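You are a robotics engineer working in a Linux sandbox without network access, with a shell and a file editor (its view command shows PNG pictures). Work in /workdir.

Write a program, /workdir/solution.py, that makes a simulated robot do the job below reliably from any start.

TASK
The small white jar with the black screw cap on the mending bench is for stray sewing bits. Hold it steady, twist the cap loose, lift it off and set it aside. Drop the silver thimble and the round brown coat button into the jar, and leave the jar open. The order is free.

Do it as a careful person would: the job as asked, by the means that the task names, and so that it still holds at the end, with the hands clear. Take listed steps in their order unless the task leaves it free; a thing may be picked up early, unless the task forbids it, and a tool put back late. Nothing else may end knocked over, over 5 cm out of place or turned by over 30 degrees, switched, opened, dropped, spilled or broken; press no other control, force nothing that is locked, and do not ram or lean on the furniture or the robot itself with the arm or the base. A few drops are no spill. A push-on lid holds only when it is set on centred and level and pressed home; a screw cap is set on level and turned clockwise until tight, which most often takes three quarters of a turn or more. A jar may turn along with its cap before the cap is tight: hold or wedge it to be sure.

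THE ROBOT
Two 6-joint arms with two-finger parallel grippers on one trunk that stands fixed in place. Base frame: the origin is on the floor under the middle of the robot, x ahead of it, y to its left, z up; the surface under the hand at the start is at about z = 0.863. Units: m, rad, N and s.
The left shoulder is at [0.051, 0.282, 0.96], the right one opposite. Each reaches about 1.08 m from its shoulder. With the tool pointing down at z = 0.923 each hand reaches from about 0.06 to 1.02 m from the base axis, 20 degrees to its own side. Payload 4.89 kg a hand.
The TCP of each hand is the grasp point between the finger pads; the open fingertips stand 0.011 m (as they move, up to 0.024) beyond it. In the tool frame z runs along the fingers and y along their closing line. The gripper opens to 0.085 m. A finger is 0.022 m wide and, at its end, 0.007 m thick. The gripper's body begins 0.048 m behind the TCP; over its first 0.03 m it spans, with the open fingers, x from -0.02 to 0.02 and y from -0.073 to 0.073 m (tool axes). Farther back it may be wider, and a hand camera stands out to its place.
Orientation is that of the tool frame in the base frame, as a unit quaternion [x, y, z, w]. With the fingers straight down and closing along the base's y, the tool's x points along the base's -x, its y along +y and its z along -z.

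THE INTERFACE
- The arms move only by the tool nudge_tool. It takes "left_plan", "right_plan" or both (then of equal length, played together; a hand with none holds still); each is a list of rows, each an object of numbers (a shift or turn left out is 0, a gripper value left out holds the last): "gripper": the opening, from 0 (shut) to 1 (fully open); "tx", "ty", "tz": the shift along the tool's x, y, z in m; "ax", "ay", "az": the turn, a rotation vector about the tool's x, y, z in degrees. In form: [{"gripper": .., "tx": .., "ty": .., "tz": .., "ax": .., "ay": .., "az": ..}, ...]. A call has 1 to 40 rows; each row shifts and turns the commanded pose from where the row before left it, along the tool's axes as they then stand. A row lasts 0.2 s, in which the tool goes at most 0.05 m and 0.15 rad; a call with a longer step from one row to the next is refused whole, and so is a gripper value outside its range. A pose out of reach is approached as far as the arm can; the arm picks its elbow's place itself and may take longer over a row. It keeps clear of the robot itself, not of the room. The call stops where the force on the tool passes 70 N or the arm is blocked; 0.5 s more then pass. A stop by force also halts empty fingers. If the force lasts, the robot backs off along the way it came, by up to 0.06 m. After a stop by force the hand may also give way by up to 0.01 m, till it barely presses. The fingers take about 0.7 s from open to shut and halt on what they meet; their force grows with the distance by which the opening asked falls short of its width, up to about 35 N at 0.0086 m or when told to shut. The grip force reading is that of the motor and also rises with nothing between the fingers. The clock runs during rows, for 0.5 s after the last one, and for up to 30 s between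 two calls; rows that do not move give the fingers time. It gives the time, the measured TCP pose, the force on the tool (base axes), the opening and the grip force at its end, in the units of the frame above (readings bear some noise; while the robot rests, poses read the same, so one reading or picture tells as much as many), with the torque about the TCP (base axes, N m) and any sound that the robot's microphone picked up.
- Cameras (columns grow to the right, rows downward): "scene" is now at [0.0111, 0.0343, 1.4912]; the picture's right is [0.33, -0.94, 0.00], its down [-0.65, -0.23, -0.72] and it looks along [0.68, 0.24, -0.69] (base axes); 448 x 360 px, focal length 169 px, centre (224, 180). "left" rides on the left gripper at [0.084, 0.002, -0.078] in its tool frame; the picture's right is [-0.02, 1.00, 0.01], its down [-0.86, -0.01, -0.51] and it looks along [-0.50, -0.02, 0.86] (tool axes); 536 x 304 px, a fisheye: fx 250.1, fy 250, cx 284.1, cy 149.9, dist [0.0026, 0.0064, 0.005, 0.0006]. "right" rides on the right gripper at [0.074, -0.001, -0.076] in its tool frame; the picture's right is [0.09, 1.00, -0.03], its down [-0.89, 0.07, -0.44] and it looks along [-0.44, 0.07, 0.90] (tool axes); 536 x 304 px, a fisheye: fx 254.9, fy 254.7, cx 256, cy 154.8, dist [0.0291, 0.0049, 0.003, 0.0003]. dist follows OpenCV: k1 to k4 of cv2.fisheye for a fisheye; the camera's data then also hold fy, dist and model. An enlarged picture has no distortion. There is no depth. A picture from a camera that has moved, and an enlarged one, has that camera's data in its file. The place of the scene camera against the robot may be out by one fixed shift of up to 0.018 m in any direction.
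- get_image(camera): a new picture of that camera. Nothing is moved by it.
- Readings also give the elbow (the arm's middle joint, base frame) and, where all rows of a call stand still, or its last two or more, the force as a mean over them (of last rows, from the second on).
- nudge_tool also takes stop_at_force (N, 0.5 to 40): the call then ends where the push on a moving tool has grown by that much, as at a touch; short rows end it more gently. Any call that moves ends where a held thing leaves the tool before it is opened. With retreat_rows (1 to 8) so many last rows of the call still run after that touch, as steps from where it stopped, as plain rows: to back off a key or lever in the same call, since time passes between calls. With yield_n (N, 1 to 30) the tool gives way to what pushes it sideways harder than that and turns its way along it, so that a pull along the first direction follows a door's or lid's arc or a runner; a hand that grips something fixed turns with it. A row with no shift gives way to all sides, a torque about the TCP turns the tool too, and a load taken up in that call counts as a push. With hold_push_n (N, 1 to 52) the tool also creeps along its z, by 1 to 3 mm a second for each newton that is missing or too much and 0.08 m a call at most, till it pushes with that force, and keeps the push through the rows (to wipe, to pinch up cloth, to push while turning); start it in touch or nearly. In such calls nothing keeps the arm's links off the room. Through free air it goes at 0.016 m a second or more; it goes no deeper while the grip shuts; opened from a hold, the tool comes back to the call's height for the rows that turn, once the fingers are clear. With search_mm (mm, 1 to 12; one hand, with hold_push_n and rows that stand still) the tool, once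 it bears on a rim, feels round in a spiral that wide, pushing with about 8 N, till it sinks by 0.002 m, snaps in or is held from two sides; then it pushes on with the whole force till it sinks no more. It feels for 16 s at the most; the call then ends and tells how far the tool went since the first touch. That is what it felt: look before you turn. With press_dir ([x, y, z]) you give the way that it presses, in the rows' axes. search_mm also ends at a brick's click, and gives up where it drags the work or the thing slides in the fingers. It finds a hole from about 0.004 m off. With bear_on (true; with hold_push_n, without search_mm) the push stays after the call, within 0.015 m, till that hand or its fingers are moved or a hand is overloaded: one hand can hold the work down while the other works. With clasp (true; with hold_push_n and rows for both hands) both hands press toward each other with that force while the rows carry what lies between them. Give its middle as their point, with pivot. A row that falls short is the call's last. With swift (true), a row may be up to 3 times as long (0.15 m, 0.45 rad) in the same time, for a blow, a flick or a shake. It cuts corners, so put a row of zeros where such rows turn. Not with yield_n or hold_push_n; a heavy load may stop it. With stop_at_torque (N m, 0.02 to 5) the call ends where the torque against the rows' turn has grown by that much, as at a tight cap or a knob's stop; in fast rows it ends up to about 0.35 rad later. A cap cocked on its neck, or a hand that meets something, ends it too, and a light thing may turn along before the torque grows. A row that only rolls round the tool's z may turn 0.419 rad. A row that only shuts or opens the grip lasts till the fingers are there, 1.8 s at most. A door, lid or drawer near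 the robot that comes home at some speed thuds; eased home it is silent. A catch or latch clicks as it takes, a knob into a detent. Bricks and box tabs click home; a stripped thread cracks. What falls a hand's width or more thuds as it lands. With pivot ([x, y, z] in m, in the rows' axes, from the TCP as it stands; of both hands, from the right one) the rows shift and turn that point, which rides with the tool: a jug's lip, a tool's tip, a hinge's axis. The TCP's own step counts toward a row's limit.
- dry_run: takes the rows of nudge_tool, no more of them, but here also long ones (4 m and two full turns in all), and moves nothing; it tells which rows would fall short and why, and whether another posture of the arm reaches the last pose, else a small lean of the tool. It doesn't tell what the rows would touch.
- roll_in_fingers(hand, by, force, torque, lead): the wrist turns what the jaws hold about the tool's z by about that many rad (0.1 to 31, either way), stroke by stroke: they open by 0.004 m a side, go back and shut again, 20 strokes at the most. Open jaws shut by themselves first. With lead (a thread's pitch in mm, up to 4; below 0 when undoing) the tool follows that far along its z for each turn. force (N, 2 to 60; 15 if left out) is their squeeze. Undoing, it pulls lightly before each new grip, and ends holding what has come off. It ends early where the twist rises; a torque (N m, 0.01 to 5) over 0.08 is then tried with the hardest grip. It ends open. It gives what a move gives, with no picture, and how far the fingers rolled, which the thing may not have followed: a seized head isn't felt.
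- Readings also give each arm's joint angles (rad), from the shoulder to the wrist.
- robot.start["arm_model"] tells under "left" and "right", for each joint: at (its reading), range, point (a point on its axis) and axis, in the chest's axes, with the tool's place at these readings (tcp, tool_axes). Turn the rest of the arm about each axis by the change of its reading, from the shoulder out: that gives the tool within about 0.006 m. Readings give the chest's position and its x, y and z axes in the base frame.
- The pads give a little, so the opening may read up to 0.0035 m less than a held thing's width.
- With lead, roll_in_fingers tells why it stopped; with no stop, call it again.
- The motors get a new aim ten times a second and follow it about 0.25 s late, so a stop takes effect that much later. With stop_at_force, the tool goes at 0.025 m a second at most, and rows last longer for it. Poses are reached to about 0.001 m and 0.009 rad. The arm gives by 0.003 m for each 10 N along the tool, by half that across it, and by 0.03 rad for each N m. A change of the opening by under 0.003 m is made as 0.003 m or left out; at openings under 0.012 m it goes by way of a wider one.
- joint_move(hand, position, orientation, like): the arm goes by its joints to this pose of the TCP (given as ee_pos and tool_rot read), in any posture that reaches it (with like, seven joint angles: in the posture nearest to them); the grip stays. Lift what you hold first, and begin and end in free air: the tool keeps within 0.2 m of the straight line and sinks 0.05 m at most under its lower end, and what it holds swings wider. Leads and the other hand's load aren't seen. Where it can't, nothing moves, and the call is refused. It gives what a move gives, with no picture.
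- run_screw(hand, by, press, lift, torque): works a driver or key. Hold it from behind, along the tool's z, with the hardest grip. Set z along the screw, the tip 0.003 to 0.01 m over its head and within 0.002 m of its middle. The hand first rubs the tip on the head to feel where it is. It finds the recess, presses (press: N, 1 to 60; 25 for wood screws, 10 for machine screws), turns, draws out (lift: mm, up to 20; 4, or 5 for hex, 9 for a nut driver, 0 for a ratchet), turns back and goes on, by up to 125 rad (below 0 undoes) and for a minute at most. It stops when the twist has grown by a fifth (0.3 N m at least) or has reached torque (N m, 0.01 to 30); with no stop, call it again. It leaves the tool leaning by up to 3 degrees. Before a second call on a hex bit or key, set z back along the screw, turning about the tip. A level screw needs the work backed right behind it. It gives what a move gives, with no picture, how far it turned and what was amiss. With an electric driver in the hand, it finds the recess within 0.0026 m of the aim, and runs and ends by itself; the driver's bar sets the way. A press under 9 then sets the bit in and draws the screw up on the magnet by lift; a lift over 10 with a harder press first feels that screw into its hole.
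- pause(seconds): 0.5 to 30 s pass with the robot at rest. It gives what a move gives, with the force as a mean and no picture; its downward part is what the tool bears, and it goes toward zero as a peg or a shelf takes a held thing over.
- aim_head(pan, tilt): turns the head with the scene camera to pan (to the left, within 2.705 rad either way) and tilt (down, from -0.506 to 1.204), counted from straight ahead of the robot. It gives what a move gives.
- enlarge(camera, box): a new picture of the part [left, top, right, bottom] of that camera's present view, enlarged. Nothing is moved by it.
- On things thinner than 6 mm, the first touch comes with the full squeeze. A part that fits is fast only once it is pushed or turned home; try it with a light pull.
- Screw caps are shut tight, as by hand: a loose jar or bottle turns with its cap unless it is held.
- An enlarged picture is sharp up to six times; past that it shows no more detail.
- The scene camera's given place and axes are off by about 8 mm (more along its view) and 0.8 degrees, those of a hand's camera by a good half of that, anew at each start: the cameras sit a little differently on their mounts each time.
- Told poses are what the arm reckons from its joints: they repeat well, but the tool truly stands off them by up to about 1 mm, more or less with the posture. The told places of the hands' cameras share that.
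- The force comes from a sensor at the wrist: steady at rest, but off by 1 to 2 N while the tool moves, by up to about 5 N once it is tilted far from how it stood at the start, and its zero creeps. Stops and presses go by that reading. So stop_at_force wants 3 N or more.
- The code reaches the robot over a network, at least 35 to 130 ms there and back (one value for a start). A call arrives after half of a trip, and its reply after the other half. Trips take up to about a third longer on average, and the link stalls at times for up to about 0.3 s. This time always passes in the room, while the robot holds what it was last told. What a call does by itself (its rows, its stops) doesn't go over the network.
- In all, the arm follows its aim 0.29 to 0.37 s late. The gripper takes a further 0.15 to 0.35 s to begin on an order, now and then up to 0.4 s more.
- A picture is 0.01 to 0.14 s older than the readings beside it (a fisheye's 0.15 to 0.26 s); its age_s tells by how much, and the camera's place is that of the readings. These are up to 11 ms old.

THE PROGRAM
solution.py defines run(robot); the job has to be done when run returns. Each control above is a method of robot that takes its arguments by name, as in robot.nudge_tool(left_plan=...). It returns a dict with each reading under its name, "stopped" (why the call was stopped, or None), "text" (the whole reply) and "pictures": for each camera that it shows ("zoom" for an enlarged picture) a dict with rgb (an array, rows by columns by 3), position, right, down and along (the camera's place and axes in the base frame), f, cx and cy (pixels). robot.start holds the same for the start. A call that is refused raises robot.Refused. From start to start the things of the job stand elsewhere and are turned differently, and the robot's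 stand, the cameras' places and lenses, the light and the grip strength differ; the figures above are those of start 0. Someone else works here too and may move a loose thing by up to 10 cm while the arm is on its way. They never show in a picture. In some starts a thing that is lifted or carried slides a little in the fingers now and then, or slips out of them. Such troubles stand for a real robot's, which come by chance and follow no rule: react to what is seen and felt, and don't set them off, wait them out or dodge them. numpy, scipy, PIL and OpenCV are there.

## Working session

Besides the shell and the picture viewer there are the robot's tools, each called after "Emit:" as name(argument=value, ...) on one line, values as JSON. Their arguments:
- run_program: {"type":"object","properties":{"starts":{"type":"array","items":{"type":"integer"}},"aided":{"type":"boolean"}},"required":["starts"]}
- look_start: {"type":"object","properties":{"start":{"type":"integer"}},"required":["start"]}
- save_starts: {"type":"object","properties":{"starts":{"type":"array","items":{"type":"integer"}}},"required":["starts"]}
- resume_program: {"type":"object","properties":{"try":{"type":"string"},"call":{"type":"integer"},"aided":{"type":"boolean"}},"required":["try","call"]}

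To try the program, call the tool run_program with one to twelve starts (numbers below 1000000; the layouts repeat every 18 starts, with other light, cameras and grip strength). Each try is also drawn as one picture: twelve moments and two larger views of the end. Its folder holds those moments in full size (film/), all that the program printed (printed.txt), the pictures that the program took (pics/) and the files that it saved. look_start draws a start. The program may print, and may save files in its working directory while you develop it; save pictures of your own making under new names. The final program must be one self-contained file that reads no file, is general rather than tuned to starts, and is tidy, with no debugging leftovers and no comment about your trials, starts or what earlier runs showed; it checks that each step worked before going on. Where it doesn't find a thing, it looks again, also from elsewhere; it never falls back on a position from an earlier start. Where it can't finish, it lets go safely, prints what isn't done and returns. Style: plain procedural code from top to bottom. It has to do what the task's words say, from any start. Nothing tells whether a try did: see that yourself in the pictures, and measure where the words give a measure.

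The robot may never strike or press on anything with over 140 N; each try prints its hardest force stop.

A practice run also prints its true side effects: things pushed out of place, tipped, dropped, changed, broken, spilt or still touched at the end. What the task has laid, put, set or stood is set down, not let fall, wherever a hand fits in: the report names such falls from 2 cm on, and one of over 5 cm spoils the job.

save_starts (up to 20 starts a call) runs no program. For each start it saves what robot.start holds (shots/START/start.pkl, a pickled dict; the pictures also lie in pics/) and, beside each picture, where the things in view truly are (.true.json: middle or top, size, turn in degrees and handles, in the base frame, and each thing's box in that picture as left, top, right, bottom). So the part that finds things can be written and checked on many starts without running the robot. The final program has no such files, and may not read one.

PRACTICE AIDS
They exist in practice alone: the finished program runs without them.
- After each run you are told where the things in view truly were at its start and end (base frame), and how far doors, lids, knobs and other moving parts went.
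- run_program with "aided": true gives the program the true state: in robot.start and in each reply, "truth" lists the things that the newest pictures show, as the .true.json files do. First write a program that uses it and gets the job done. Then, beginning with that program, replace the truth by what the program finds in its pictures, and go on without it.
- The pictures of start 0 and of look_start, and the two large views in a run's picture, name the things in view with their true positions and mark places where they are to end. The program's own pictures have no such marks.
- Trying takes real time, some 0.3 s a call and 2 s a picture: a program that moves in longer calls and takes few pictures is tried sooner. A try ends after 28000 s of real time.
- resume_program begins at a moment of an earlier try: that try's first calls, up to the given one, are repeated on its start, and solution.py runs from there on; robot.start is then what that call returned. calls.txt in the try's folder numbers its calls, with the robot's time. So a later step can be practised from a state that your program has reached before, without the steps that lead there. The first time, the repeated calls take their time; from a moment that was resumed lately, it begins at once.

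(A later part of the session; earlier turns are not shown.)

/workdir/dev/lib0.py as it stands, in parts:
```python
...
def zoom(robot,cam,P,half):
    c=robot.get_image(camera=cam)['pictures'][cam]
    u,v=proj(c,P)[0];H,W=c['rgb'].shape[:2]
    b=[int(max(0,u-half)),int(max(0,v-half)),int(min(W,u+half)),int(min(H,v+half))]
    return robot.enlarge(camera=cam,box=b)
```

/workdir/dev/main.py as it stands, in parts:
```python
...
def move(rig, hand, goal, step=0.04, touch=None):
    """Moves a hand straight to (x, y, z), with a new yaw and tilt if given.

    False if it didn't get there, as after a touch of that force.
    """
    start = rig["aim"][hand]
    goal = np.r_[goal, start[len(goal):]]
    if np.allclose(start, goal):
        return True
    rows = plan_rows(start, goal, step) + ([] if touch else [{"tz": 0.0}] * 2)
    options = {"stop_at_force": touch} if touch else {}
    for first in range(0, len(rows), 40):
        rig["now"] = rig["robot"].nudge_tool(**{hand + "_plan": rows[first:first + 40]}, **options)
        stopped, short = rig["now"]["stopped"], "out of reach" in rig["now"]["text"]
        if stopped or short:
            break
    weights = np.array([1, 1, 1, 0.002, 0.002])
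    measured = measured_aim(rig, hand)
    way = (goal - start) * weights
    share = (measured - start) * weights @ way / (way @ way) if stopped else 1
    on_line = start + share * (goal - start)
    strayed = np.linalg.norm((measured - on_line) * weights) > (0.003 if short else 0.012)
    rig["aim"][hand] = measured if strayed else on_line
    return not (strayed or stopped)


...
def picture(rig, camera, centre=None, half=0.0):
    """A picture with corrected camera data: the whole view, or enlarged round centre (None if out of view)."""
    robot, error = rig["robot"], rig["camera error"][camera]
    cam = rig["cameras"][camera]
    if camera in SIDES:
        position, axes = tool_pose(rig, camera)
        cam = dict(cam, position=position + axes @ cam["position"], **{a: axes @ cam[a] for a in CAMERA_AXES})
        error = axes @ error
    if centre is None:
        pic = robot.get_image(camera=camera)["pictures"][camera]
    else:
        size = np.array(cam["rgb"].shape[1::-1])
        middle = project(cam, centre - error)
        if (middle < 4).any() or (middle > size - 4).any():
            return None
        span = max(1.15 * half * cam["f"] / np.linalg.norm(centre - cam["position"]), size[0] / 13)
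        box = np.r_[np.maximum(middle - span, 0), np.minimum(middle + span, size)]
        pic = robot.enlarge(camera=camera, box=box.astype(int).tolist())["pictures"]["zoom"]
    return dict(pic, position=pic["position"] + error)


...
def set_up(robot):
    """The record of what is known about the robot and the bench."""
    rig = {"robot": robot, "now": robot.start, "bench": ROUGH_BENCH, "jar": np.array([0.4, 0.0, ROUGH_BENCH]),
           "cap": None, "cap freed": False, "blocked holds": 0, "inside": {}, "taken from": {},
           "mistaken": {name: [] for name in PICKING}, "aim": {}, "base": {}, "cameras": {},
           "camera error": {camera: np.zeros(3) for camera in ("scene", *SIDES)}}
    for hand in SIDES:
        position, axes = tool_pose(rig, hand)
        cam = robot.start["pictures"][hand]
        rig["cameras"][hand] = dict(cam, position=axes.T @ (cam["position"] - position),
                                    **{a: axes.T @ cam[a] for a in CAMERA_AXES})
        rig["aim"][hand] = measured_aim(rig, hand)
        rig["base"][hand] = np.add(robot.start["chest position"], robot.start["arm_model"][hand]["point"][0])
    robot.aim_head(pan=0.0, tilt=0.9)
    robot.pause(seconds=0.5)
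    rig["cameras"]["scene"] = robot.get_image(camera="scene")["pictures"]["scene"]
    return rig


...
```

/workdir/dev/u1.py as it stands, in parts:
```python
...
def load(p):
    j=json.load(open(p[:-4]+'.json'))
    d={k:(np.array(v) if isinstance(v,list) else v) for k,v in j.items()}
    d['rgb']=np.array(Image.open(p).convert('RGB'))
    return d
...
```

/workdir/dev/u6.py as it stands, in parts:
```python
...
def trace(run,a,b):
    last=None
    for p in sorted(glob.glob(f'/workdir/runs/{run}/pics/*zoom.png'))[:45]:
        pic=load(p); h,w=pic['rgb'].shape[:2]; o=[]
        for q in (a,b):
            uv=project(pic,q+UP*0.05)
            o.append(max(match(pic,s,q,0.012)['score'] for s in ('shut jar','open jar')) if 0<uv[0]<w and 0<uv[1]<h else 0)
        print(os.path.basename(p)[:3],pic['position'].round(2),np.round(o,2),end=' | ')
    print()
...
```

```bash
cd /workdir/dev; cat > u7.py <<'EOF'
from u3 import *
import sys
tiles=[]
for d in sorted(sum([glob.glob(f'/workdir/runs/{a}*') for a in sys.argv[1:]],[])):
    calls=[l.split() for l in open(d+'/calls.txt')]
    seq=''.join({'nudge_tool':'n','enlarge':'e','get_image':'G','dry_run':'d','pause':'P','aim_head':'h'}[c[3]] for c in calls)
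    seq=re.sub(r'(n{2,}|e{2,}|d{2,})',lambda m:m.group(0)[0]+str(len(m.group(0))),seq)
    print(os.path.basename(d),'picks',len(re.findall('GGd',seq)),'releases',seq.count('P')-1, seq[seq.index('P',3):] if len(re.findall('GGd',seq))!=2 or seq.count('P')!=4 else '')
    t=cv2.resize(load(sorted(glob.glob(d+'/pics/*zoom.png'))[-1])['rgb'],(160,160))
    cv2.putText(t,d[-3:],(2,14),0,0.5,(255,255,0)); tiles.append(t)
while len(tiles)%8: tiles.append(tiles[0]*0)
Image.fromarray(np.vstack([np.hstack(tiles[i:i+8]) for i in range(0,len(tiles),8)])).save('m1.png')
EOF
python u7.py 021 022
```

```text
021_start112 picks 2 releases 3 
021_start120 picks 2 releases 3 
021_start121 picks 2 releases 3 
021_start122 picks 2 releases 3 
021_start123 picks 2 releases 3 
021_start124 picks 2 releases 3 
021_start125 picks 2 releases 3 
021_start130 picks 3 releases 3 Pn3en6Ge32Ge3dn2eGGdn8en2enPn3e2nGe11dn2eGGdn10GeGe4dn2eGGdn9en2enPn3e2n
021_start148 picks 2 releases 3 
021_start166 picks 3 releases 3 Pn3en6Ge6dn2eGGdn8en2enPn3e2nGe10dn2eGGdn10GeGedn2eGGdn8en2enPn3e2n
022_start180 picks 3 releases 3 Pn3en6Ge19dn2eGGd3n9Pn2e2nGe15dn2eGGdn10GeGe2dn2eGGdn8en2enPn3e2n
022_start181 picks 2 releases 3 
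022_start182 picks 2 releases 3 
022_start183 picks 3 releases 3 Pn3en6Ge16dn2eGGdn8en2enPn3e2nGe14dn2eGGdn10GeGedn2eGGdn9en2enPn3e2n
022_start185 picks 2 releases 3 
022_start186 picks 2 releases 3 
022_start187 picks 2 releases 3 
022_start188 picks 2 releases 3 
022_start189 picks 2 releases 3 
022_start190 picks 2 releases 3 
022_start191 picks 2 releases 3 
022_start195 picks 3 releases 4 Pn3en6Ge32Ge8dn2eGGdn8Pn3Ge32Gedn2eGGdn8en2enPn3e2nGe12dn2eGGdn9en2enPn3e2n
```

View /workdir/dev/m1.png

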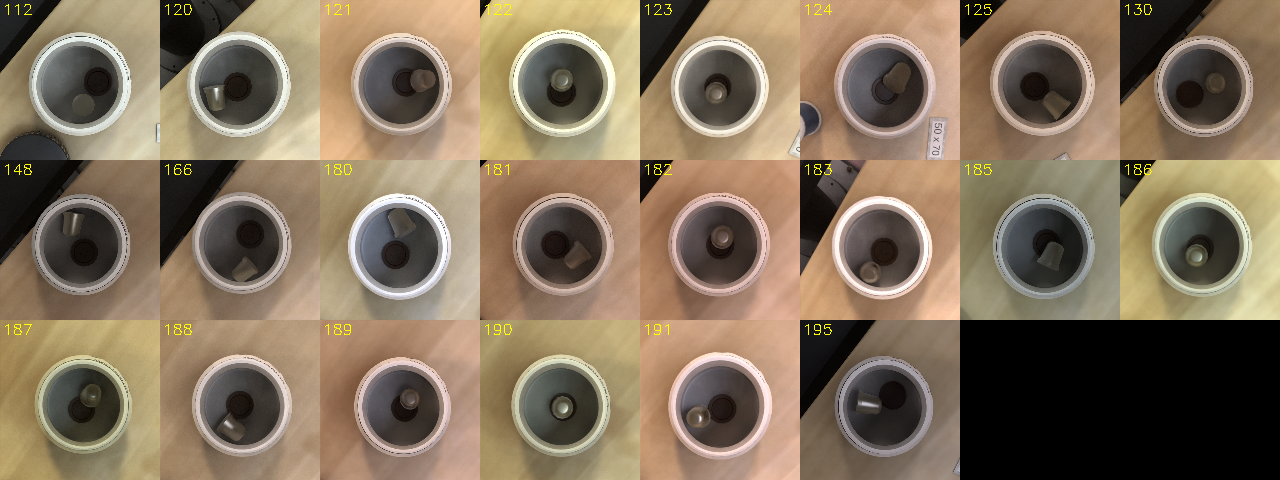

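Emit:
run_program(starts=[9012,9013,9014,9016,9017,45005,45010,45013,45014,720001,720006,720008])

```text
start 9012: the program ran to its end; ended at 227 s after 159 calls; force stops 0; side effects: none; picture: runs/023_start9012/film.png
truly, at the start (base frame, m): odds jar middle [0.289, -0.006, 0.906], turned 171.0 degrees; thimble middle [0.37, -0.106, 0.879], turned -18.0 degrees; coat button middle [0.475, 0.206, 0.871], turned -158.0 degrees; thread tension dial middle [0.771, 0.078, 1.104], turned to 90.0 degrees (shut 0.0, open 180.0); thread spool middle [0.518, -0.148, 0.894], turned 140.0 degrees; cocktail napkin middle [0.62, 0.129, 0.87], its own corners [[0.546, 0.234, 0.87], [0.515, 0.06, 0.87], [0.69, 0.027, 0.87], [0.721, 0.202, 0.87]], 100% lying open; thread spool middle [0.493, -0.258, 0.894], turned -139.0 degrees; odds jar cap middle [0.289, -0.006, 0.938], turned 171.0 degrees; heat press clamp lever middle [0.808, 0.349, 1.082], turned to 100.0 degrees (shut 0.0, open 100.0); empty bobbin middle [0.56, -0.193, 0.875], turned 167.0 degrees; coat button middle [0.457, -0.011, 0.871], turned 174.0 degrees; shuttle cover middle [0.748, 0.158, 0.91], turned to -0.0 degrees (shut 0.0, open 80.0); size tab middle [0.421, -0.013, 0.87], turned -137.0 degrees; needle bar middle [0.816, 0.15, 0.998], slid to -0.0 (shut 0.0, open 0.014); presser foot lever middle [0.839, 0.187, 1.032], slid to 0.0002 (shut 0.0, open 0.015); sewing machine run switch middle [0.739, -0.135, 0.994], turned to -10.0 degrees (shut -10.0, open 10.0)
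truly, at the end (base frame, m): odds jar middle [0.288, -0.009, 0.906], turned 174.0 degrees; thimble middle [0.283, -0.016, 0.886], turned -54.0 degrees; coat button middle [0.288, -0.007, 0.875], turned -151.0 degrees; odds jar cap middle [0.312, -0.174, 0.877], turned 65.0 degrees; thread spool middle [0.493, -0.258, 0.894], turned -139.0 degrees; sewing tape measure middle [0.509, -0.326, 0.877], turned -100.0 degrees; lint roller middle [0.568, -0.431, 0.895], turned -143.0 degrees; thread spool middle [0.518, -0.148, 0.894], turned 140.0 degrees; empty bobbin middle [0.56, -0.193, 0.875], turned 167.0 degrees; empty bobbin middle [0.604, -0.28, 0.875], turned 161.0 degrees; size tab middle [0.421, -0.013, 0.87], turned -137.0 degrees; iron-on patch middle [0.645, 0.355, 0.87], turned -139.0 degrees; coat button middle [0.457, -0.011, 0.871], turned 174.0 degrees; folded glasses middle [0.482, -0.639, 0.89], turned -89.0 degrees; iron-on patch middle [0.652, 0.427, 0.87], turned 149.0 degrees
truly, parts that move: thread tension dial turns from 0 (shut) to 180 (open) degrees: 90 at the start, 90 to 90 on the way, 90 at the end; heat press clamp lever turns from 0 (shut) to 100 (open) degrees: 100 at the start, 100 to 100 on the way, 100 at the end; shuttle cover turns from 0 (shut) to 80 (open) degrees: -0 at the start, -0 to -0 on the way, -0 at the end; needle bar slides from 0 (shut) to 14 (open) mm: -0 at the start, -0 to -0 on the way, -0 at the end; presser foot lever slides from 0 (shut) to 15 (open) mm: 0.2 at the start, 0.2 to 0.2 on the way, 0.2 at the end; sewing machine run switch turns from -10 (shut) to 10 (open) degrees: -10 at the start, -10 to -10 on the way, -10 at the end; sewing machine handwheel turns from 0 (shut) to 360 (open) degrees: 0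 at the start, 0 to 0 on the way, 0 at the end; sewing machine power switch turns from -10 (shut) to 10 (open) degrees: -10 at the start, -10 to -10 on the way, -10 at the end
Done: the thimble and the button are in the open jar.

start 9013: the program ran to its end; ended at 221 s after 164 calls; force stops 0; side effects: none; picture: runs/023_start9013/film.png
truly, at the start (base frame, m): odds jar middle [0.649, -0.082, 0.891], turned 174.0 degrees; thimble middle [0.535, -0.183, 0.864], turned -71.0 degrees; coat button middle [0.542, 0.19, 0.856], turned -90.0 degrees; odds jar cap middle [0.649, -0.082, 0.923], turned 174.0 degrees; cocktail napkin middle [0.789, 0.096, 0.855], its own corners [[0.706, 0.196, 0.855], [0.689, 0.019, 0.855], [0.866, 0.001, 0.855], [0.883, 0.177, 0.855]], 100% lying open; iron-on patch middle [0.717, 0.349, 0.855], turned -131.0 degrees; thread tension dial middle [0.942, 0.057, 1.089], turned to 90.0 degrees (shut 0.0, open 180.0); iron-on patch middle [0.783, 0.375, 0.855], turned -143.0 degrees; shuttle cover middle [0.913, 0.135, 0.895], turned to -0.0 degrees (shut 0.0, open 80.0); heat press clamp lever middle [0.958, 0.33, 1.067], turned to 100.0 degrees (shut 0.0, open 100.0); size tab middle [0.788, -0.075, 0.855], turned -117.0 degrees; thread spool middle [0.674, -0.255, 0.879], turned 135.0 degrees; presser foot lever middle [1.002, 0.171, 1.018], slid to 0.0002 (shut 0.0, open 0.015); coat button middle [0.834, -0.063, 0.856], turned 178.0 degrees
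truly, at the end (base frame, m): odds jar middle [0.649, -0.082, 0.891], turned 175.0 degrees; thimble middle [0.651, -0.061, 0.868], turned 21.0 degrees; coat button middle [0.648, -0.08, 0.86], turned -91.0 degrees; thread spool middle [0.682, -0.324, 0.879], turned -137.0 degrees; thread spool middle [0.674, -0.255, 0.879], turned 135.0 degrees; lint roller middle [0.747, -0.495, 0.88], turned 168.0 degrees; iron-on patch middle [0.717, 0.349, 0.855], turned -131.0 degrees; sewing tape measure middle [0.772, -0.374, 0.862], turned -82.0 degrees; iron-on patch middle [0.783, 0.375, 0.855], turned -143.0 degrees; empty bobbin middle [0.814, -0.319, 0.86], turned -141.0 degrees; heat press clamp lever middle [0.958, 0.33, 1.067], turned to 100.0 degrees (shut 0.0, open 100.0); odds jar cap middle [0.744, -0.174, 0.862], turned 64.0 degrees; heat press dial middle [0.863, 0.422, 0.885], turned to 0.0 degrees (shut 0.0, open 200.0); empty bobbin middle [0.83, -0.269, 0.86], turned 135.0 degrees; denim offcut middle [0.782, 0.497, 0.856], its own corners [[0.714, 0.57, 0.856], [0.71, 0.433, 0.857], [0.847, 0.425, 0.855], [0.851, 0.562, 0.857]], 100% lying open; cocktail napkin middle [0.789, 0.096, 0.855], its own corners [[0.706, 0.196, 0.855], [0.689, 0.019, 0.855], [0.866, 0.001, 0.855], [0.883, 0.177, 0.855]], 100% lying open
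truly, parts that move: thread tension dial turns from 0 (shut) to 180 (open) degrees: 90 at the start, 90 to 90 on the way, 90 at the end; shuttle cover turns from 0 (shut) to 80 (open) degrees: -0 at the start, -0 to -0 on the way, -0 at the end; heat press clamp lever turns from 0 (shut) to 100 (open) degrees: 100 at the start, 100 to 100 on the way, 100 at the end; presser foot lever slides from 0 (shut) to 15 (open) mm: 0.2 at the start, 0.2 to 0.2 on the way, 0.2 at the end; heat press dial turns from 0 (shut) to 200 (open) degrees: 0 at the start, 0 to 0 on the way, 0 at the end; stitch count dial turns from 0 (shut) to 90 (open) degrees: 0 at the start, 0 to 0 on the way, 0 at the end; sewing machine run switch turns from -10 (shut) to 10 (open) degrees: -10 at the start, -10 to -10 on the way, -10 at the end; sewing machine power switch turns from -10 (shut) to 10 (open) degrees: -10 at the start, -10 to -10 on the way, -10 at the end
Done: the thimble and the button are in the open jar.

start 9014: the program ran to its end; ended at 238 s after 166 calls; force stops 0; side effects: none; picture: runs/023_start9014/film.png
truly, at the start (base frame, m): odds jar middle [0.639, 0.021, 0.89], turned -160.0 degrees; thimble middle [0.688, -0.341, 0.863], turned 154.0 degrees; coat button middle [0.576, 0.358, 0.855], turned 24.0 degrees; odds jar cap middle [0.639, 0.021, 0.922], turned -160.0 degrees; size tab middle [0.715, -0.046, 0.854], turned -50.0 degrees
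truly, at the end (base frame, m): odds jar middle [0.639, 0.021, 0.89], turned -160.0 degrees; thimble middle [0.652, 0.034, 0.865], turned 160.0 degrees; coat button middle [0.642, 0.011, 0.859], turned 37.0 degrees; odds jar cap middle [0.651, -0.111, 0.861], turned 89.0 degrees; thread spool middle [0.837, -0.179, 0.878], turned 162.0 degrees; iron-on patch middle [0.821, 0.443, 0.854], turned 171.0 degrees; thread spool middle [0.884, -0.195, 0.878], turned 157.0 degrees; size tab middle [0.715, -0.046, 0.854], turned -50.0 degrees; iron-on patch middle [0.88, 0.459, 0.854], turned 149.0 degrees; cocktail napkin middle [0.897, 0.188, 0.854], its own corners [[0.803, 0.276, 0.854], [0.808, 0.099, 0.854], [0.985, 0.102, 0.854], [0.981, 0.279, 0.854]], 100% lying open; sewing tape measure middle [0.942, -0.235, 0.861], turned 93.0 degrees; heat press clamp lever middle [1.036, 0.441, 1.066], turned to 100.0 degrees (shut 0.0, open 100.0); denim offcut middle [0.841, 0.584, 0.855], its own corners [[0.763, 0.649, 0.854], [0.777, 0.512, 0.855], [0.914, 0.521, 0.854], [0.9, 0.657, 0.856]], 100% lying open; heat press dial middle [0.93, 0.52, 0.884], turned to 0.0 degrees (shut 0.0, open 200.0); lint roller middle [0.996, -0.455, 0.879], turned -168.0 degrees; coat button middle [0.797, 0.02, 0.855], turned -175.0 degrees
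truly, parts that move: stitch count dial turns from 0 (shut) to 90 (open) degrees: 0 at the start, 0 to 0 on the way, 0 at the end; sewing machine power switch turns from -10 (shut) to 10 (open) degrees: -10 at the start, -10 to -10 on the way, -10 at the end; sewing machine run switch turns from -10 (shut) to 10 (open) degrees: -10 at the start, -10 to -10 on the way, -10 at the end; shuttle cover turns from 0 (shut) to 80 (open) degrees: -0 at the start, -0 to -0 on the way, -0 at the end; heat press clamp lever turns from 0 (shut) to 100 (open) degrees: 100 at the start, 100 to 100 on the way, 100 at the end; heat press dial turns from 0 (shut) to 200 (open) degrees: 0 at the start, 0 to 0 on the way, 0 at the end; sewing machine handwheel turns from 0 (shut) to 360 (open) degrees: 0 at the start, 0 to 0 on the way, 0 at the end
Done: the thimble and the button are in the open jar.

start 9016: the program ran to its end; ended at 235 s after 196 calls; force stops 0; side effects: none; picture: runs/023_start9016/film.png
truly, at the start (base frame, m): odds jar middle [0.443, -0.064, 0.89], turned -175.0 degrees; thimble middle [0.659, -0.233, 0.864], turned 64.0 degrees; coat button middle [0.462, 0.027, 0.855], turned 151.0 degrees; odds jar cap middle [0.443, -0.064, 0.923], turned -175.0 degrees; thread tension dial middle [0.767, 0.088, 1.089], turned to 90.0 degrees (shut 0.0, open 180.0); thread spool middle [0.485, -0.156, 0.879], turned 165.0 degrees; thread spool middle [0.596, -0.213, 0.879], turned 133.0 degrees; empty bobbin middle [0.581, -0.267, 0.86], turned -170.0 degrees; sewing tape measure middle [0.534, -0.419, 0.862], turned -123.0 degrees; bobbin winder middle [0.78, -0.116, 1.131], slid to 0.0 (shut 0.0, open 0.014); sewing machine handwheel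 middle [0.804, -0.197, 1.064], turned to 0.0 degrees (shut 0.0, open 360.0); empty bobbin middle [0.59, -0.148, 0.86], turned -142.0 degrees; sewing machine run switch middle [0.744, -0.126, 0.979], turned to -10.0 degrees (shut -10.0, open 10.0); cocktail napkin middle [0.615, 0.134, 0.855], its own corners [[0.537, 0.236, 0.855], [0.513, 0.061, 0.855], [0.688, 0.035, 0.855], [0.713, 0.21, 0.855]], 100% lying open; lint roller middle [0.59, -0.521, 0.88], turned -136.0 degrees; thread spool middle [0.835, -0.04, 1.149], turned 176.0 degrees
truly, at the end (base frame, m): odds jar middle [0.444, -0.065, 0.89], turned -175.0 degrees; thimble middle [0.429, -0.052, 0.868], turned 38.0 degrees; coat button middle [0.442, -0.062, 0.859], turned 122.0 degrees; sewing tape measure middle [0.534, -0.419, 0.862], turned -123.0 degrees; iron-on patch middle [0.558, 0.386, 0.855], turned 157.0 degrees; empty bobbin middle [0.581, -0.267, 0.86], turned -170.0 degrees; lint roller middle [0.59, -0.521, 0.88], turned -136.0 degrees; thread spool middle [0.485, -0.156, 0.879], turned 165.0 degrees; odds jar cap middle [0.382, -0.176, 0.861], turned 74.0 degrees; thread spool middle [0.596, -0.213, 0.879], turned 133.0 degrees; iron-on patch middle [0.669, 0.326, 0.855], turned 144.0 degrees; heat press clamp lever middle [0.794, 0.36, 1.067], turned to 100.0 degrees (shut 0.0, open 100.0); cocktail napkin middle [0.615, 0.134, 0.855], its own corners [[0.537, 0.236, 0.855], [0.513, 0.061, 0.855], [0.688, 0.035, 0.855], [0.713, 0.21, 0.855]], 100% lying open; empty bobbin middle [0.59, -0.148, 0.86], turned -142.0 degrees; heat press dial middle [0.703, 0.456, 0.885], turned to 0.0 degrees (shut 0.0, open 200.0); denim offcut middle [0.625, 0.534, 0.856], its own corners [[0.56, 0.611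, 0.855], [0.55, 0.473, 0.856], [0.687, 0.46, 0.855], [0.696, 0.596, 0.856]], 100% lying open
truly, parts that move: thread tension dial turns from 0 (shut) to 180 (open) degrees: 90 at the start, 90 to 90 on the way, 90 at the end; bobbin winder slides from 0 (shut) to 14 (open) mm: 0 at the start, 0 to 0 on the way, 0 at the end; sewing machine handwheel turns from 0 (shut) to 360 (open) degrees: 0 at the start, 0 to 0 on the way, 0 at the end; sewing machine run switch turns from -10 (shut) to 10 (open) degrees: -10 at the start, -10 to -10 on the way, -10 at the end; heat press clamp lever turns from 0 (shut) to 100 (open) degrees: 100 at the start, 100 to 100 on the way, 100 at the end; heat press dial turns from 0 (shut) to 200 (open) degrees: 0 at the start, 0 to 0 on the way, 0 at the end; stitch count dial turns from 0 (shut) to 90 (open) degrees: 0 at the start, 0 to 0 on the way, 0 at the end; sewing machine power switch turns from -10 (shut) to 10 (open) degrees: -10 at the start, -10 to -10 on the way, -10 at the end
Done: the thimble and the button are in the open jar.

start 9017: the program ran to its end; ended at 221 s after 157 calls; force stops 0; side effects: none; picture: runs/023_start9017/film.png
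truly, at the start (base frame, m): odds jar middle [0.294, -0.033, 0.901], turned 173.0 degrees; thimble middle [0.323, -0.154, 0.874], turned -125.0 degrees; coat button middle [0.338, 0.167, 0.866], turned 10.0 degrees; bobbin winder middle [0.751, -0.182, 1.141], slid to 0.0 (shut 0.0, open 0.014); sewing machine handwheel middle [0.771, -0.263, 1.074], turned to 0.0 degrees (shut 0.0, open 360.0); sewing machine run switch middle [0.714, -0.19, 0.989], turned to -10.0 degrees (shut -10.0, open 10.0); thread tension dial middle [0.746, 0.023, 1.099], turned to 90.0 degrees (shut 0.0, open 180.0); thread spool middle [0.499, -0.194, 0.889], turned -158.0 degrees; thread spool middle [0.809, -0.108, 1.159], turned 174.0 degrees; thread spool middle [0.533, -0.331, 0.889], turned -138.0 degrees; odds jar cap middle [0.294, -0.033, 0.933], turned 173.0 degrees; empty bobbin middle [0.583, -0.29, 0.87], turned 158.0 degrees; empty bobbin middle [0.575, -0.215, 0.87], turned -150.0 degrees; sewing machine power switch middle [0.687, -0.21, 0.902], turned to -10.0 degrees (shut -10.0, open 10.0); heat press clamp lever middle [0.783, 0.294, 1.077], turned to 100.0 degrees (shut 0.0, open 100.0); cocktail napkin middle [0.596, 0.074, 0.865], its own corners [[0.522, 0.18, 0.865], [0.49, 0.005, 0.865], [0.665, -0.027, 0.865], [0.696, 0.147, 0.865]], 100% lying open
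truly, at the end (base frame, m): odds jar middle [0.294, -0.033, 0.901], turned 173.0 degrees; thimble middle [0.292, -0.028, 0.881], turned -132.0 degrees; coat button middle [0.297, -0.028, 0.87], turned 1.0 degrees; odds jar cap middle [0.413, -0.158, 0.872], turned 63.0 degrees; thread spool middle [0.533, -0.331, 0.889], turned -138.0 degrees; thread spool middle [0.499, -0.194, 0.889], turned -158.0 degrees; iron-on patch middle [0.547, 0.317, 0.865], turned -120.0 degrees; size tab middle [0.347, -0.088, 0.865], turned -110.0 degrees; sewing tape measure middle [0.55, -0.453, 0.871], turned -79.0 degrees; empty bobbin middle [0.583, -0.29, 0.87], turned 158.0 degrees; empty bobbin middle [0.575, -0.215, 0.87], turned -150.0 degrees; coat button middle [0.449, -0.068, 0.866], turned 174.0 degrees; lint roller middle [0.57, -0.579, 0.89], turned 165.0 degrees; iron-on patch middle [0.652, 0.268, 0.865], turned 168.0 degrees; denim offcut middle [0.621, 0.474, 0.866], its own corners [[0.559, 0.553, 0.865], [0.544, 0.416, 0.866], [0.68, 0.397, 0.865], [0.694, 0.533, 0.867]], 100% lying open
truly, parts that move: bobbin winder slides from 0 (shut) to 14 (open) mm: 0 at the start, 0 to 0 on the way, 0 at the end; sewing machine handwheel turns from 0 (shut) to 360 (open) degrees: 0 at the start, 0 to 0 on the way, 0 at the end; sewing machine run switch turns from -10 (shut) to 10 (open) degrees: -10 at the start, -10 to -10 on the way, -10 at the end; thread tension dial turns from 0 (shut) to 180 (open) degrees: 90 at the start, 90 to 90 on the way, 90 at the end; sewing machine power switch turns from -10 (shut) to 10 (open) degrees: -10 at the start, -10 to -10 on the way, -10 at the end; heat press clamp lever turns from 0 (shut) to 100 (open) degrees: 100 at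 the start, 100 to 100 on the way, 100 at the end; heat press dial turns from 0 (shut) to 200 (open) degrees: 0 at the start, 0 to 0 on the way, 0 at the end; stitch count dial turns from 0 (shut) to 90 (open) degrees: 0 at the start, 0 to 0 on the way, 0 at the end
Done: the thimble and the button are in the open jar.

start 45005: the program ran to its end; ended at 258 s after 191 calls; force stops 0; side effects: none; picture: runs/023_start45005/film.png
truly, at the start (base frame, m): odds jar middle [0.614, -0.111, 0.892], turned 175.0 degrees; thimble middle [0.7, -0.251, 0.866], turned 135.0 degrees; coat button middle [0.464, 0.232, 0.857], turned 142.0 degrees; odds jar cap middle [0.614, -0.111, 0.925], turned 175.0 degrees; iron-on patch middle [0.76, 0.347, 0.857], turned 165.0 degrees; size tab middle [0.749, -0.183, 0.856], turned -138.0 degrees; iron-on patch middle [0.8, 0.283, 0.857], turned 153.0 degrees; thread spool middle [0.796, -0.217, 0.881], turned 154.0 degrees; thread spool middle [0.801, -0.32, 0.881], turned -118.0 degrees; cocktail napkin middle [0.808, 0.077, 0.856], its own corners [[0.713, 0.163, 0.856], [0.721, -0.013, 0.856], [0.898, -0.006, 0.857], [0.89, 0.171, 0.857]], 100% lying open; coat button middle [0.771, -0.086, 0.857], turned -173.0 degrees; heat press clamp lever middle [0.942, 0.333, 1.069], turned to 100.0 degrees (shut 0.0, open 100.0)
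truly, at the end (base frame, m): odds jar middle [0.613, -0.11, 0.892], turned 174.0 degrees; thimble middle [0.623, -0.115, 0.868], turned 152.0 degrees; coat button middle [0.607, -0.105, 0.861], turned -108.0 degrees; iron-on patch middle [0.76, 0.347, 0.857], turned 165.0 degrees; odds jar cap middle [0.587, -0.239, 0.863], turned 63.0 degrees; thread spool middle [0.801, -0.32, 0.881], turned -118.0 degrees; iron-on patch middle [0.8, 0.283, 0.857], turned 153.0 degrees; heat press clamp lever middle [0.942, 0.333, 1.069], turned to 100.0 degrees (shut 0.0, open 100.0); denim offcut middle [0.744, 0.472, 0.857], its own corners [[0.665, 0.535, 0.857], [0.682, 0.399, 0.858], [0.818, 0.411, 0.857], [0.802, 0.547, 0.858]], 100% lying open; heat press dial middle [0.835, 0.41, 0.887], turned to 0.0 degrees (shut 0.0, open 200.0); lint roller middle [0.869, -0.55, 0.881], turned 147.0 degrees; thread spool middle [0.796, -0.217, 0.881], turned 154.0 degrees; size tab middle [0.749, -0.183, 0.856], turned -138.0 degrees; sewing tape measure middle [0.888, -0.435, 0.863], turned -99.0 degrees; empty bobbin middle [0.899, -0.295, 0.862], turned 175.0 degrees; heat press switch middle [0.819, 0.579, 0.887], turned to -10.0 degrees (shut -10.0, open 10.0)
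truly, parts that move: heat press clamp lever turns from 0 (shut) to 100 (open) degrees: 100 at the start, 100 to 100 on the way, 100 at the end; heat press dial turns from 0 (shut) to 200 (open) degrees: 0 at the start, 0 to 0 on the way, 0 at the end; heat press switch turns from -10 (shut) to 10 (open) degrees: -10 at the start, -10 to -10 on the way, -10 at the end; presser foot lever slides from 0 (shut) to 15 (open) mm: 0.2 at the start, 0.2 to 0.2 on the way, 0.2 at the end; shuttle cover turns from 0 (shut) to 80 (open) degrees: -0 at the start, -0 to -0 on the way, -0 at the end; stitch count dial turns from 0 (shut) to 90 (open) degrees: 0 at the start, 0 to 0 on the way, 0 at the end; sewing machine run switch turns from -10 (shut) to 10 (open) degrees: -10 at the start, -10 to -10 on the way, -10 at the end; sewing machine power switch turns from -10 (shut) to 10 (open) degrees: -10 at the start, -10 to -10 on the way, -10 at the end
Done: the thimble and the button are in the open jar.

start 45010: the program ran to its end; ended at 254 s after 212 calls; force stops 0; side effects: none; picture: runs/023_start45010/film.png
truly, at the start (base frame, m): odds jar middle [0.597, -0.014, 0.887], turned 163.0 degrees; thimble middle [0.665, -0.074, 0.86], turned 166.0 degrees; coat button middle [0.51, 0.066, 0.852], turned -21.0 degrees; odds jar cap middle [0.597, -0.014, 0.919], turned 163.0 degrees; thread spool middle [0.643, -0.134, 0.875], turned 161.0 degrees; cocktail napkin middle [0.738, 0.168, 0.851], its own corners [[0.65, 0.262, 0.851], [0.643, 0.086, 0.851], [0.82, 0.077, 0.851], [0.828, 0.254, 0.851]], 100% lying open; thread spool middle [0.717, -0.171, 0.875], turned 145.0 degrees; size tab middle [0.71, -0.04, 0.851], turned -140.0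 degrees; empty bobbin middle [0.758, -0.237, 0.856], turned -138.0 degrees; shuttle cover middle [0.86, 0.213, 0.891], turned to -0.0 degrees (shut 0.0, open 80.0); coat button middle [0.765, -0.024, 0.852], turned -179.0 degrees; iron-on patch middle [0.692, 0.454, 0.851], turned -141.0 degrees; heat press clamp lever middle [0.894, 0.411, 1.063], turned to 100.0 degrees (shut 0.0, open 100.0); sewing tape measure middle [0.78, -0.327, 0.858], turned -125.0 degrees; lint roller middle [0.737, -0.484, 0.876], turned -176.0 degrees; empty bobbin middle [0.796, -0.195, 0.856], turned -131.0 degrees
truly, at the end (base frame, m): odds jar middle [0.597, -0.014, 0.887], turned 162.0 degrees; thimble middle [0.583, -0.028, 0.862], turned -75.0 degrees; coat button middle [0.595, -0.001, 0.856], turned 14.0 degrees; heat press clamp lever middle [0.894, 0.411, 1.063], turned to 100.0 degrees (shut 0.0, open 100.0); thread spool middle [0.643, -0.134, 0.875], turned 161.0 degrees; thread spool middle [0.717, -0.171, 0.875], turned 145.0 degrees; lint roller middle [0.737, -0.484, 0.876], turned -176.0 degrees; iron-on patch middle [0.692, 0.454, 0.851], turned -141.0 degrees; empty bobbin middle [0.758, -0.237, 0.856], turned -138.0 degrees; sewing tape measure middle [0.78, -0.327, 0.858], turned -125.0 degrees; odds jar cap middle [0.534, -0.127, 0.858], turned 49.0 degrees; iron-on patch middle [0.748, 0.442, 0.851], turned -142.0 degrees; cocktail napkin middle [0.738, 0.168, 0.851], its own corners [[0.65, 0.262, 0.851], [0.643, 0.086, 0.851], [0.82, 0.077, 0.851], [0.828, 0.254, 0.851]], 100% lying open; thread tension dial middle [0.894, 0.137, 1.085], turned to 90.0 degrees (shut 0.0, open 180.0); empty bobbin middle [0.796, -0.195, 0.856], turned -131.0 degrees; heat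 press dial middle [0.794, 0.497, 0.881], turned to 0.0 degrees (shut 0.0, open 200.0)
truly, parts that move: shuttle cover turns from 0 (shut) to 80 (open) degrees: -0 at the start, -0 to -0 on the way, -0 at the end; heat press clamp lever turns from 0 (shut) to 100 (open) degrees: 100 at the start, 100 to 100 on the way, 100 at the end; presser foot lever slides from 0 (shut) to 15 (open) mm: 0.2 at the start, 0.2 to 0.2 on the way, 0.2 at the end; heat press dial turns from 0 (shut) to 200 (open) degrees: 0 at the start, 0 to 0 on the way, 0 at the end; stitch count dial turns from 0 (shut) to 90 (open) degrees: 0 at the start, 0 to 0 on the way, 0 at the end; sewing machine run switch turns from -10 (shut) to 10 (open) degrees: -10 at the start, -10 to -10 on the way, -10 at the end; sewing machine power switch turns from -10 (shut) to 10 (open) degrees: -10 at the start, -10 to -10 on the way, -10 at the end; bobbin winder slides from 0 (shut) to 14 (open) mm: 0 at the start, 0 to 0 on the way, 0 at the end
Done: the thimble and the button are in the open jar.

start 45013: the program ran to its end; ended at 262 s after 188 calls; force stops 0; side effects: none; picture: runs/023_start45013/film.png
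truly, at the start (base frame, m): odds jar middle [0.649, -0.082, 0.891], turned 174.0 degrees; thimble middle [0.535, -0.183, 0.864], turned -71.0 degrees; coat button middle [0.542, 0.19, 0.856], turned -90.0 degrees; odds jar cap middle [0.649, -0.082, 0.923], turned 174.0 degrees; cocktail napkin middle [0.789, 0.096, 0.855], its own corners [[0.706, 0.196, 0.855], [0.689, 0.019, 0.855], [0.866, 0.001, 0.855], [0.883, 0.177, 0.855]], 100% lying open; iron-on patch middle [0.717, 0.349, 0.855], turned -131.0 degrees; thread spool middle [0.674, -0.255, 0.879], turned 135.0 degrees
truly, at the end (base frame, m): odds jar middle [0.65, -0.082, 0.891], turned 175.0 degrees; thimble middle [0.645, -0.063, 0.866], turned -7.0 degrees; coat button middle [0.646, -0.085, 0.86], turned -96.0 degrees; thread spool middle [0.682, -0.324, 0.879], turned -137.0 degrees; thread spool middle [0.674, -0.255, 0.879], turned 135.0 degrees; lint roller middle [0.747, -0.495, 0.88], turned 168.0 degrees; iron-on patch middle [0.717, 0.349, 0.855], turned -131.0 degrees; sewing tape measure middle [0.772, -0.374, 0.862], turned -82.0 degrees; iron-on patch middle [0.783, 0.375, 0.855], turned -143.0 degrees; empty bobbin middle [0.814, -0.319, 0.86], turned -141.0 degrees; heat press clamp lever middle [0.958, 0.33, 1.067], turned to 100.0 degrees (shut 0.0, open 100.0); empty bobbin middle [0.83, -0.27, 0.86], turned 135.0 degrees; heat press dial middle [0.863, 0.422, 0.885], turned to 0.0 degrees (shut 0.0, open 200.0); odds jar cap middle [0.75, -0.161, 0.862], turned 64.0 degrees; denim offcut middle [0.782, 0.496, 0.856], its own corners [[0.714, 0.57, 0.856], [0.71, 0.433, 0.857], [0.847, 0.425, 0.855], [0.851, 0.562, 0.857]], 100% lying open; cocktail napkin middle [0.789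, 0.096, 0.855], its own corners [[0.706, 0.196, 0.855], [0.689, 0.019, 0.855], [0.866, 0.001, 0.855], [0.883, 0.177, 0.855]], 100% lying open
truly, parts that move: heat press clamp lever turns from 0 (shut) to 100 (open) degrees: 100 at the start, 100 to 100 on the way, 100 at the end; heat press dial turns from 0 (shut) to 200 (open) degrees: 0 at the start, 0 to 0 on the way, 0 at the end; shuttle cover turns from 0 (shut) to 80 (open) degrees: -0 at the start, -0 to -0 on the way, -0 at the end; presser foot lever slides from 0 (shut) to 15 (open) mm: 0.2 at the start, 0.2 to 0.2 on the way, 0.2 at the end; needle bar slides from 0 (shut) to 14 (open) mm: -0 at the start, -0 to -0 on the way, -0 at the end; sewing machine handwheel turns from 0 (shut) to 360 (open) degrees: 0 at the start, 0 to 0 on the way, 0 at the end; stitch count dial turns from 0 (shut) to 90 (open) degrees: 0 at the start, 0 to 0 on the way, 0 at the end; sewing machine run switch turns from -10 (shut) to 10 (open) degrees: -10 at the start, -10 to -10 on the way, -10 at the end
Done: the thimble and the button are in the open jar.

start 45014: the program ran to its end; ended at 257 s after 191 calls; force stops 0; side effects: none; picture: runs/023_start45014/film.png
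truly, at the start (base frame, m): odds jar middle [0.639, 0.021, 0.89], turned -160.0 degrees; thimble middle [0.688, -0.341, 0.863], turned 154.0 degrees; coat button middle [0.576, 0.358, 0.855], turned 24.0 degrees; odds jar cap middle [0.639, 0.021, 0.922], turned -160.0 degrees; size tab middle [0.715, -0.046, 0.854], turned -50.0 degrees; iron-on patch middle [0.821, 0.443, 0.854], turned 171.0 degrees; thread spool middle [0.837, -0.179, 0.878], turned 162.0 degrees; cocktail napkin middle [0.897, 0.188, 0.854], its own corners [[0.803, 0.276, 0.854], [0.808, 0.099, 0.854], [0.985, 0.102, 0.854], [0.981, 0.279, 0.854]], 100% lying open
truly, at the end (base frame, m): odds jar middle [0.637, 0.021, 0.89], turned -160.0 degrees; thimble middle [0.631, 0.019, 0.87], turned 158.0 degrees; coat button middle [0.637, 0.018, 0.859], turned 30.0 degrees; odds jar cap middle [0.651, -0.113, 0.861], turned 88.0 degrees; thread spool middle [0.837, -0.179, 0.878], turned 162.0 degrees; iron-on patch middle [0.821, 0.443, 0.854], turned 171.0 degrees; thread spool middle [0.884, -0.195, 0.878], turned 157.0 degrees; size tab middle [0.715, -0.046, 0.854], turned -50.0 degrees; iron-on patch middle [0.88, 0.459, 0.854], turned 149.0 degrees; cocktail napkin middle [0.897, 0.188, 0.854], its own corners [[0.803, 0.276, 0.854], [0.808, 0.099, 0.854], [0.985, 0.102, 0.854], [0.981, 0.279, 0.854]], 100% lying open; sewing tape measure middle [0.942, -0.235, 0.861], turned 93.0 degrees; heat press clamp lever middle [1.036, 0.441, 1.066], turned to 100.0 degrees (shut 0.0, open 100.0); denim offcut middle [0.841, 0.584, 0.855], its own corners [[0.763, 0.649, 0.854], [0.777, 0.512, 0.855], [0.914, 0.521, 0.854], [0.9, 0.657, 0.856]], 100% lying open; lint roller middle [0.996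, -0.455, 0.879], turned -168.0 degrees; coat button middle [0.797, 0.02, 0.855], turned -175.0 degrees; heat press dial middle [0.93, 0.52, 0.884], turned to 0.0 degrees (shut 0.0, open 200.0)
truly, parts that move: heat press clamp lever turns from 0 (shut) to 100 (open) degrees: 100 at the start, 100 to 100 on the way, 100 at the end; heat press dial turns from 0 (shut) to 200 (open) degrees: 0 at the start, 0 to 0 on the way, 0 at the end; stitch count dial turns from 0 (shut) to 90 (open) degrees: 0 at the start, 0 to 0 on the way, 0 at the end; sewing machine run switch turns from -10 (shut) to 10 (open) degrees: -10 at the start, -10 to -10 on the way, -10 at the end; sewing machine power switch turns from -10 (shut) to 10 (open) degrees: -10 at the start, -10 to -10 on the way, -10 at the end; thread tension dial turns from 0 (shut) to 180 (open) degrees: 90 at the start, 90 to 90 on the way, 90 at the end; shuttle cover turns from 0 (shut) to 80 (open) degrees: -0 at the start, -0 to -0 on the way, -0 at the end; label print button slides from 0 (shut) to 3 (open) mm: -0 at the start, -0 to -0 on the way, -0 at the end
Done: the thimble and the button are in the open jar.

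start 720001: the program ran to its end; ended at 231 s after 182 calls; force stops 0; side effects: none; picture: runs/023_start720001/film.png
truly, at the start (base frame, m): odds jar middle [0.32, -0.022, 0.888], turned 174.0 degrees; thimble middle [0.383, -0.026, 0.861], turned 12.0 degrees; coat button middle [0.387, 0.013, 0.853], turned -67.0 degrees; heat press clamp lever middle [0.759, 0.344, 1.065], turned to 100.0 degrees (shut 0.0, open 100.0); presser foot lever middle [0.803, 0.185, 1.015], slid to 0.0002 (shut 0.0, open 0.015); bobbin winder middle [0.765, -0.133, 1.129], slid to 0.0 (shut 0.0, open 0.014); thread spool middle [0.485, -0.262, 0.877], turned -148.0 degrees; needle bar middle [0.783, 0.147, 0.98], slid to -0.0 (shut 0.0, open 0.014); sewing machine handwheel middle [0.792, -0.212, 1.062], turned to 0.0 degrees (shut 0.0, open 360.0); thread spool middle [0.551, -0.176, 0.877], turned -166.0 degrees; empty bobbin middle [0.558, -0.255, 0.858], turned 154.0 degrees; iron-on patch middle [0.577, 0.303, 0.853], turned -114.0 degrees; sewing machine run switch middle [0.729, -0.144, 0.977], turned to -10.0 degrees (shut -10.0, open 10.0); shuttle cover middle [0.714, 0.149, 0.892], turned to -0.0 degrees (shut 0.0, open 80.0); sewing tape measure middle [0.49, -0.414, 0.86], turned -68.0 degrees; cocktail napkin middle [0.59, 0.11, 0.852], its own corners [[0.508, 0.209, 0.852], [0.49, 0.033, 0.852], [0.667, 0.014, 0.853], [0.684, 0.191, 0.853]], 100% lying open
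truly, at the end (base frame, m): odds jar middle [0.323, -0.022, 0.888], turned 176.0 degrees; thimble middle [0.321, -0.041, 0.864], turned 151.0 degrees; coat button middle [0.303, -0.022, 0.857], turned -122.0 degrees; thread spool middle [0.485, -0.262, 0.877], turned -148.0 degrees; odds jar cap middle [0.314, -0.15, 0.859], turned 69.0 degrees; size tab middle [0.405, -0.162, 0.852], turned -59.0 degrees; sewing tape measure middle [0.49, -0.414, 0.86], turned -68.0 degrees; empty bobbin middle [0.558, -0.255, 0.858], turned 154.0 degrees; thread spool middle [0.551, -0.176, 0.877], turned -166.0 degrees; iron-on patch middle [0.577, 0.303, 0.853], turned -114.0 degrees; iron-on patch middle [0.607, 0.38, 0.853], turned -138.0 degrees; lint roller middle [0.619, -0.452, 0.877], turned -115.0 degrees; coat button middle [0.476, -0.044, 0.853], turned 178.0 degrees; denim offcut middle [0.583, 0.51, 0.853], its own corners [[0.514, 0.584, 0.853], [0.511, 0.446, 0.854], [0.648, 0.439, 0.853], [0.651, 0.576, 0.854]], 100% lying open; empty bobbin middle [0.634, -0.188, 0.858], turned -139.0 degrees; heat press dial middle [0.664, 0.435, 0.883], turned to 0.0 degrees (shut 0.0, open 200.0)
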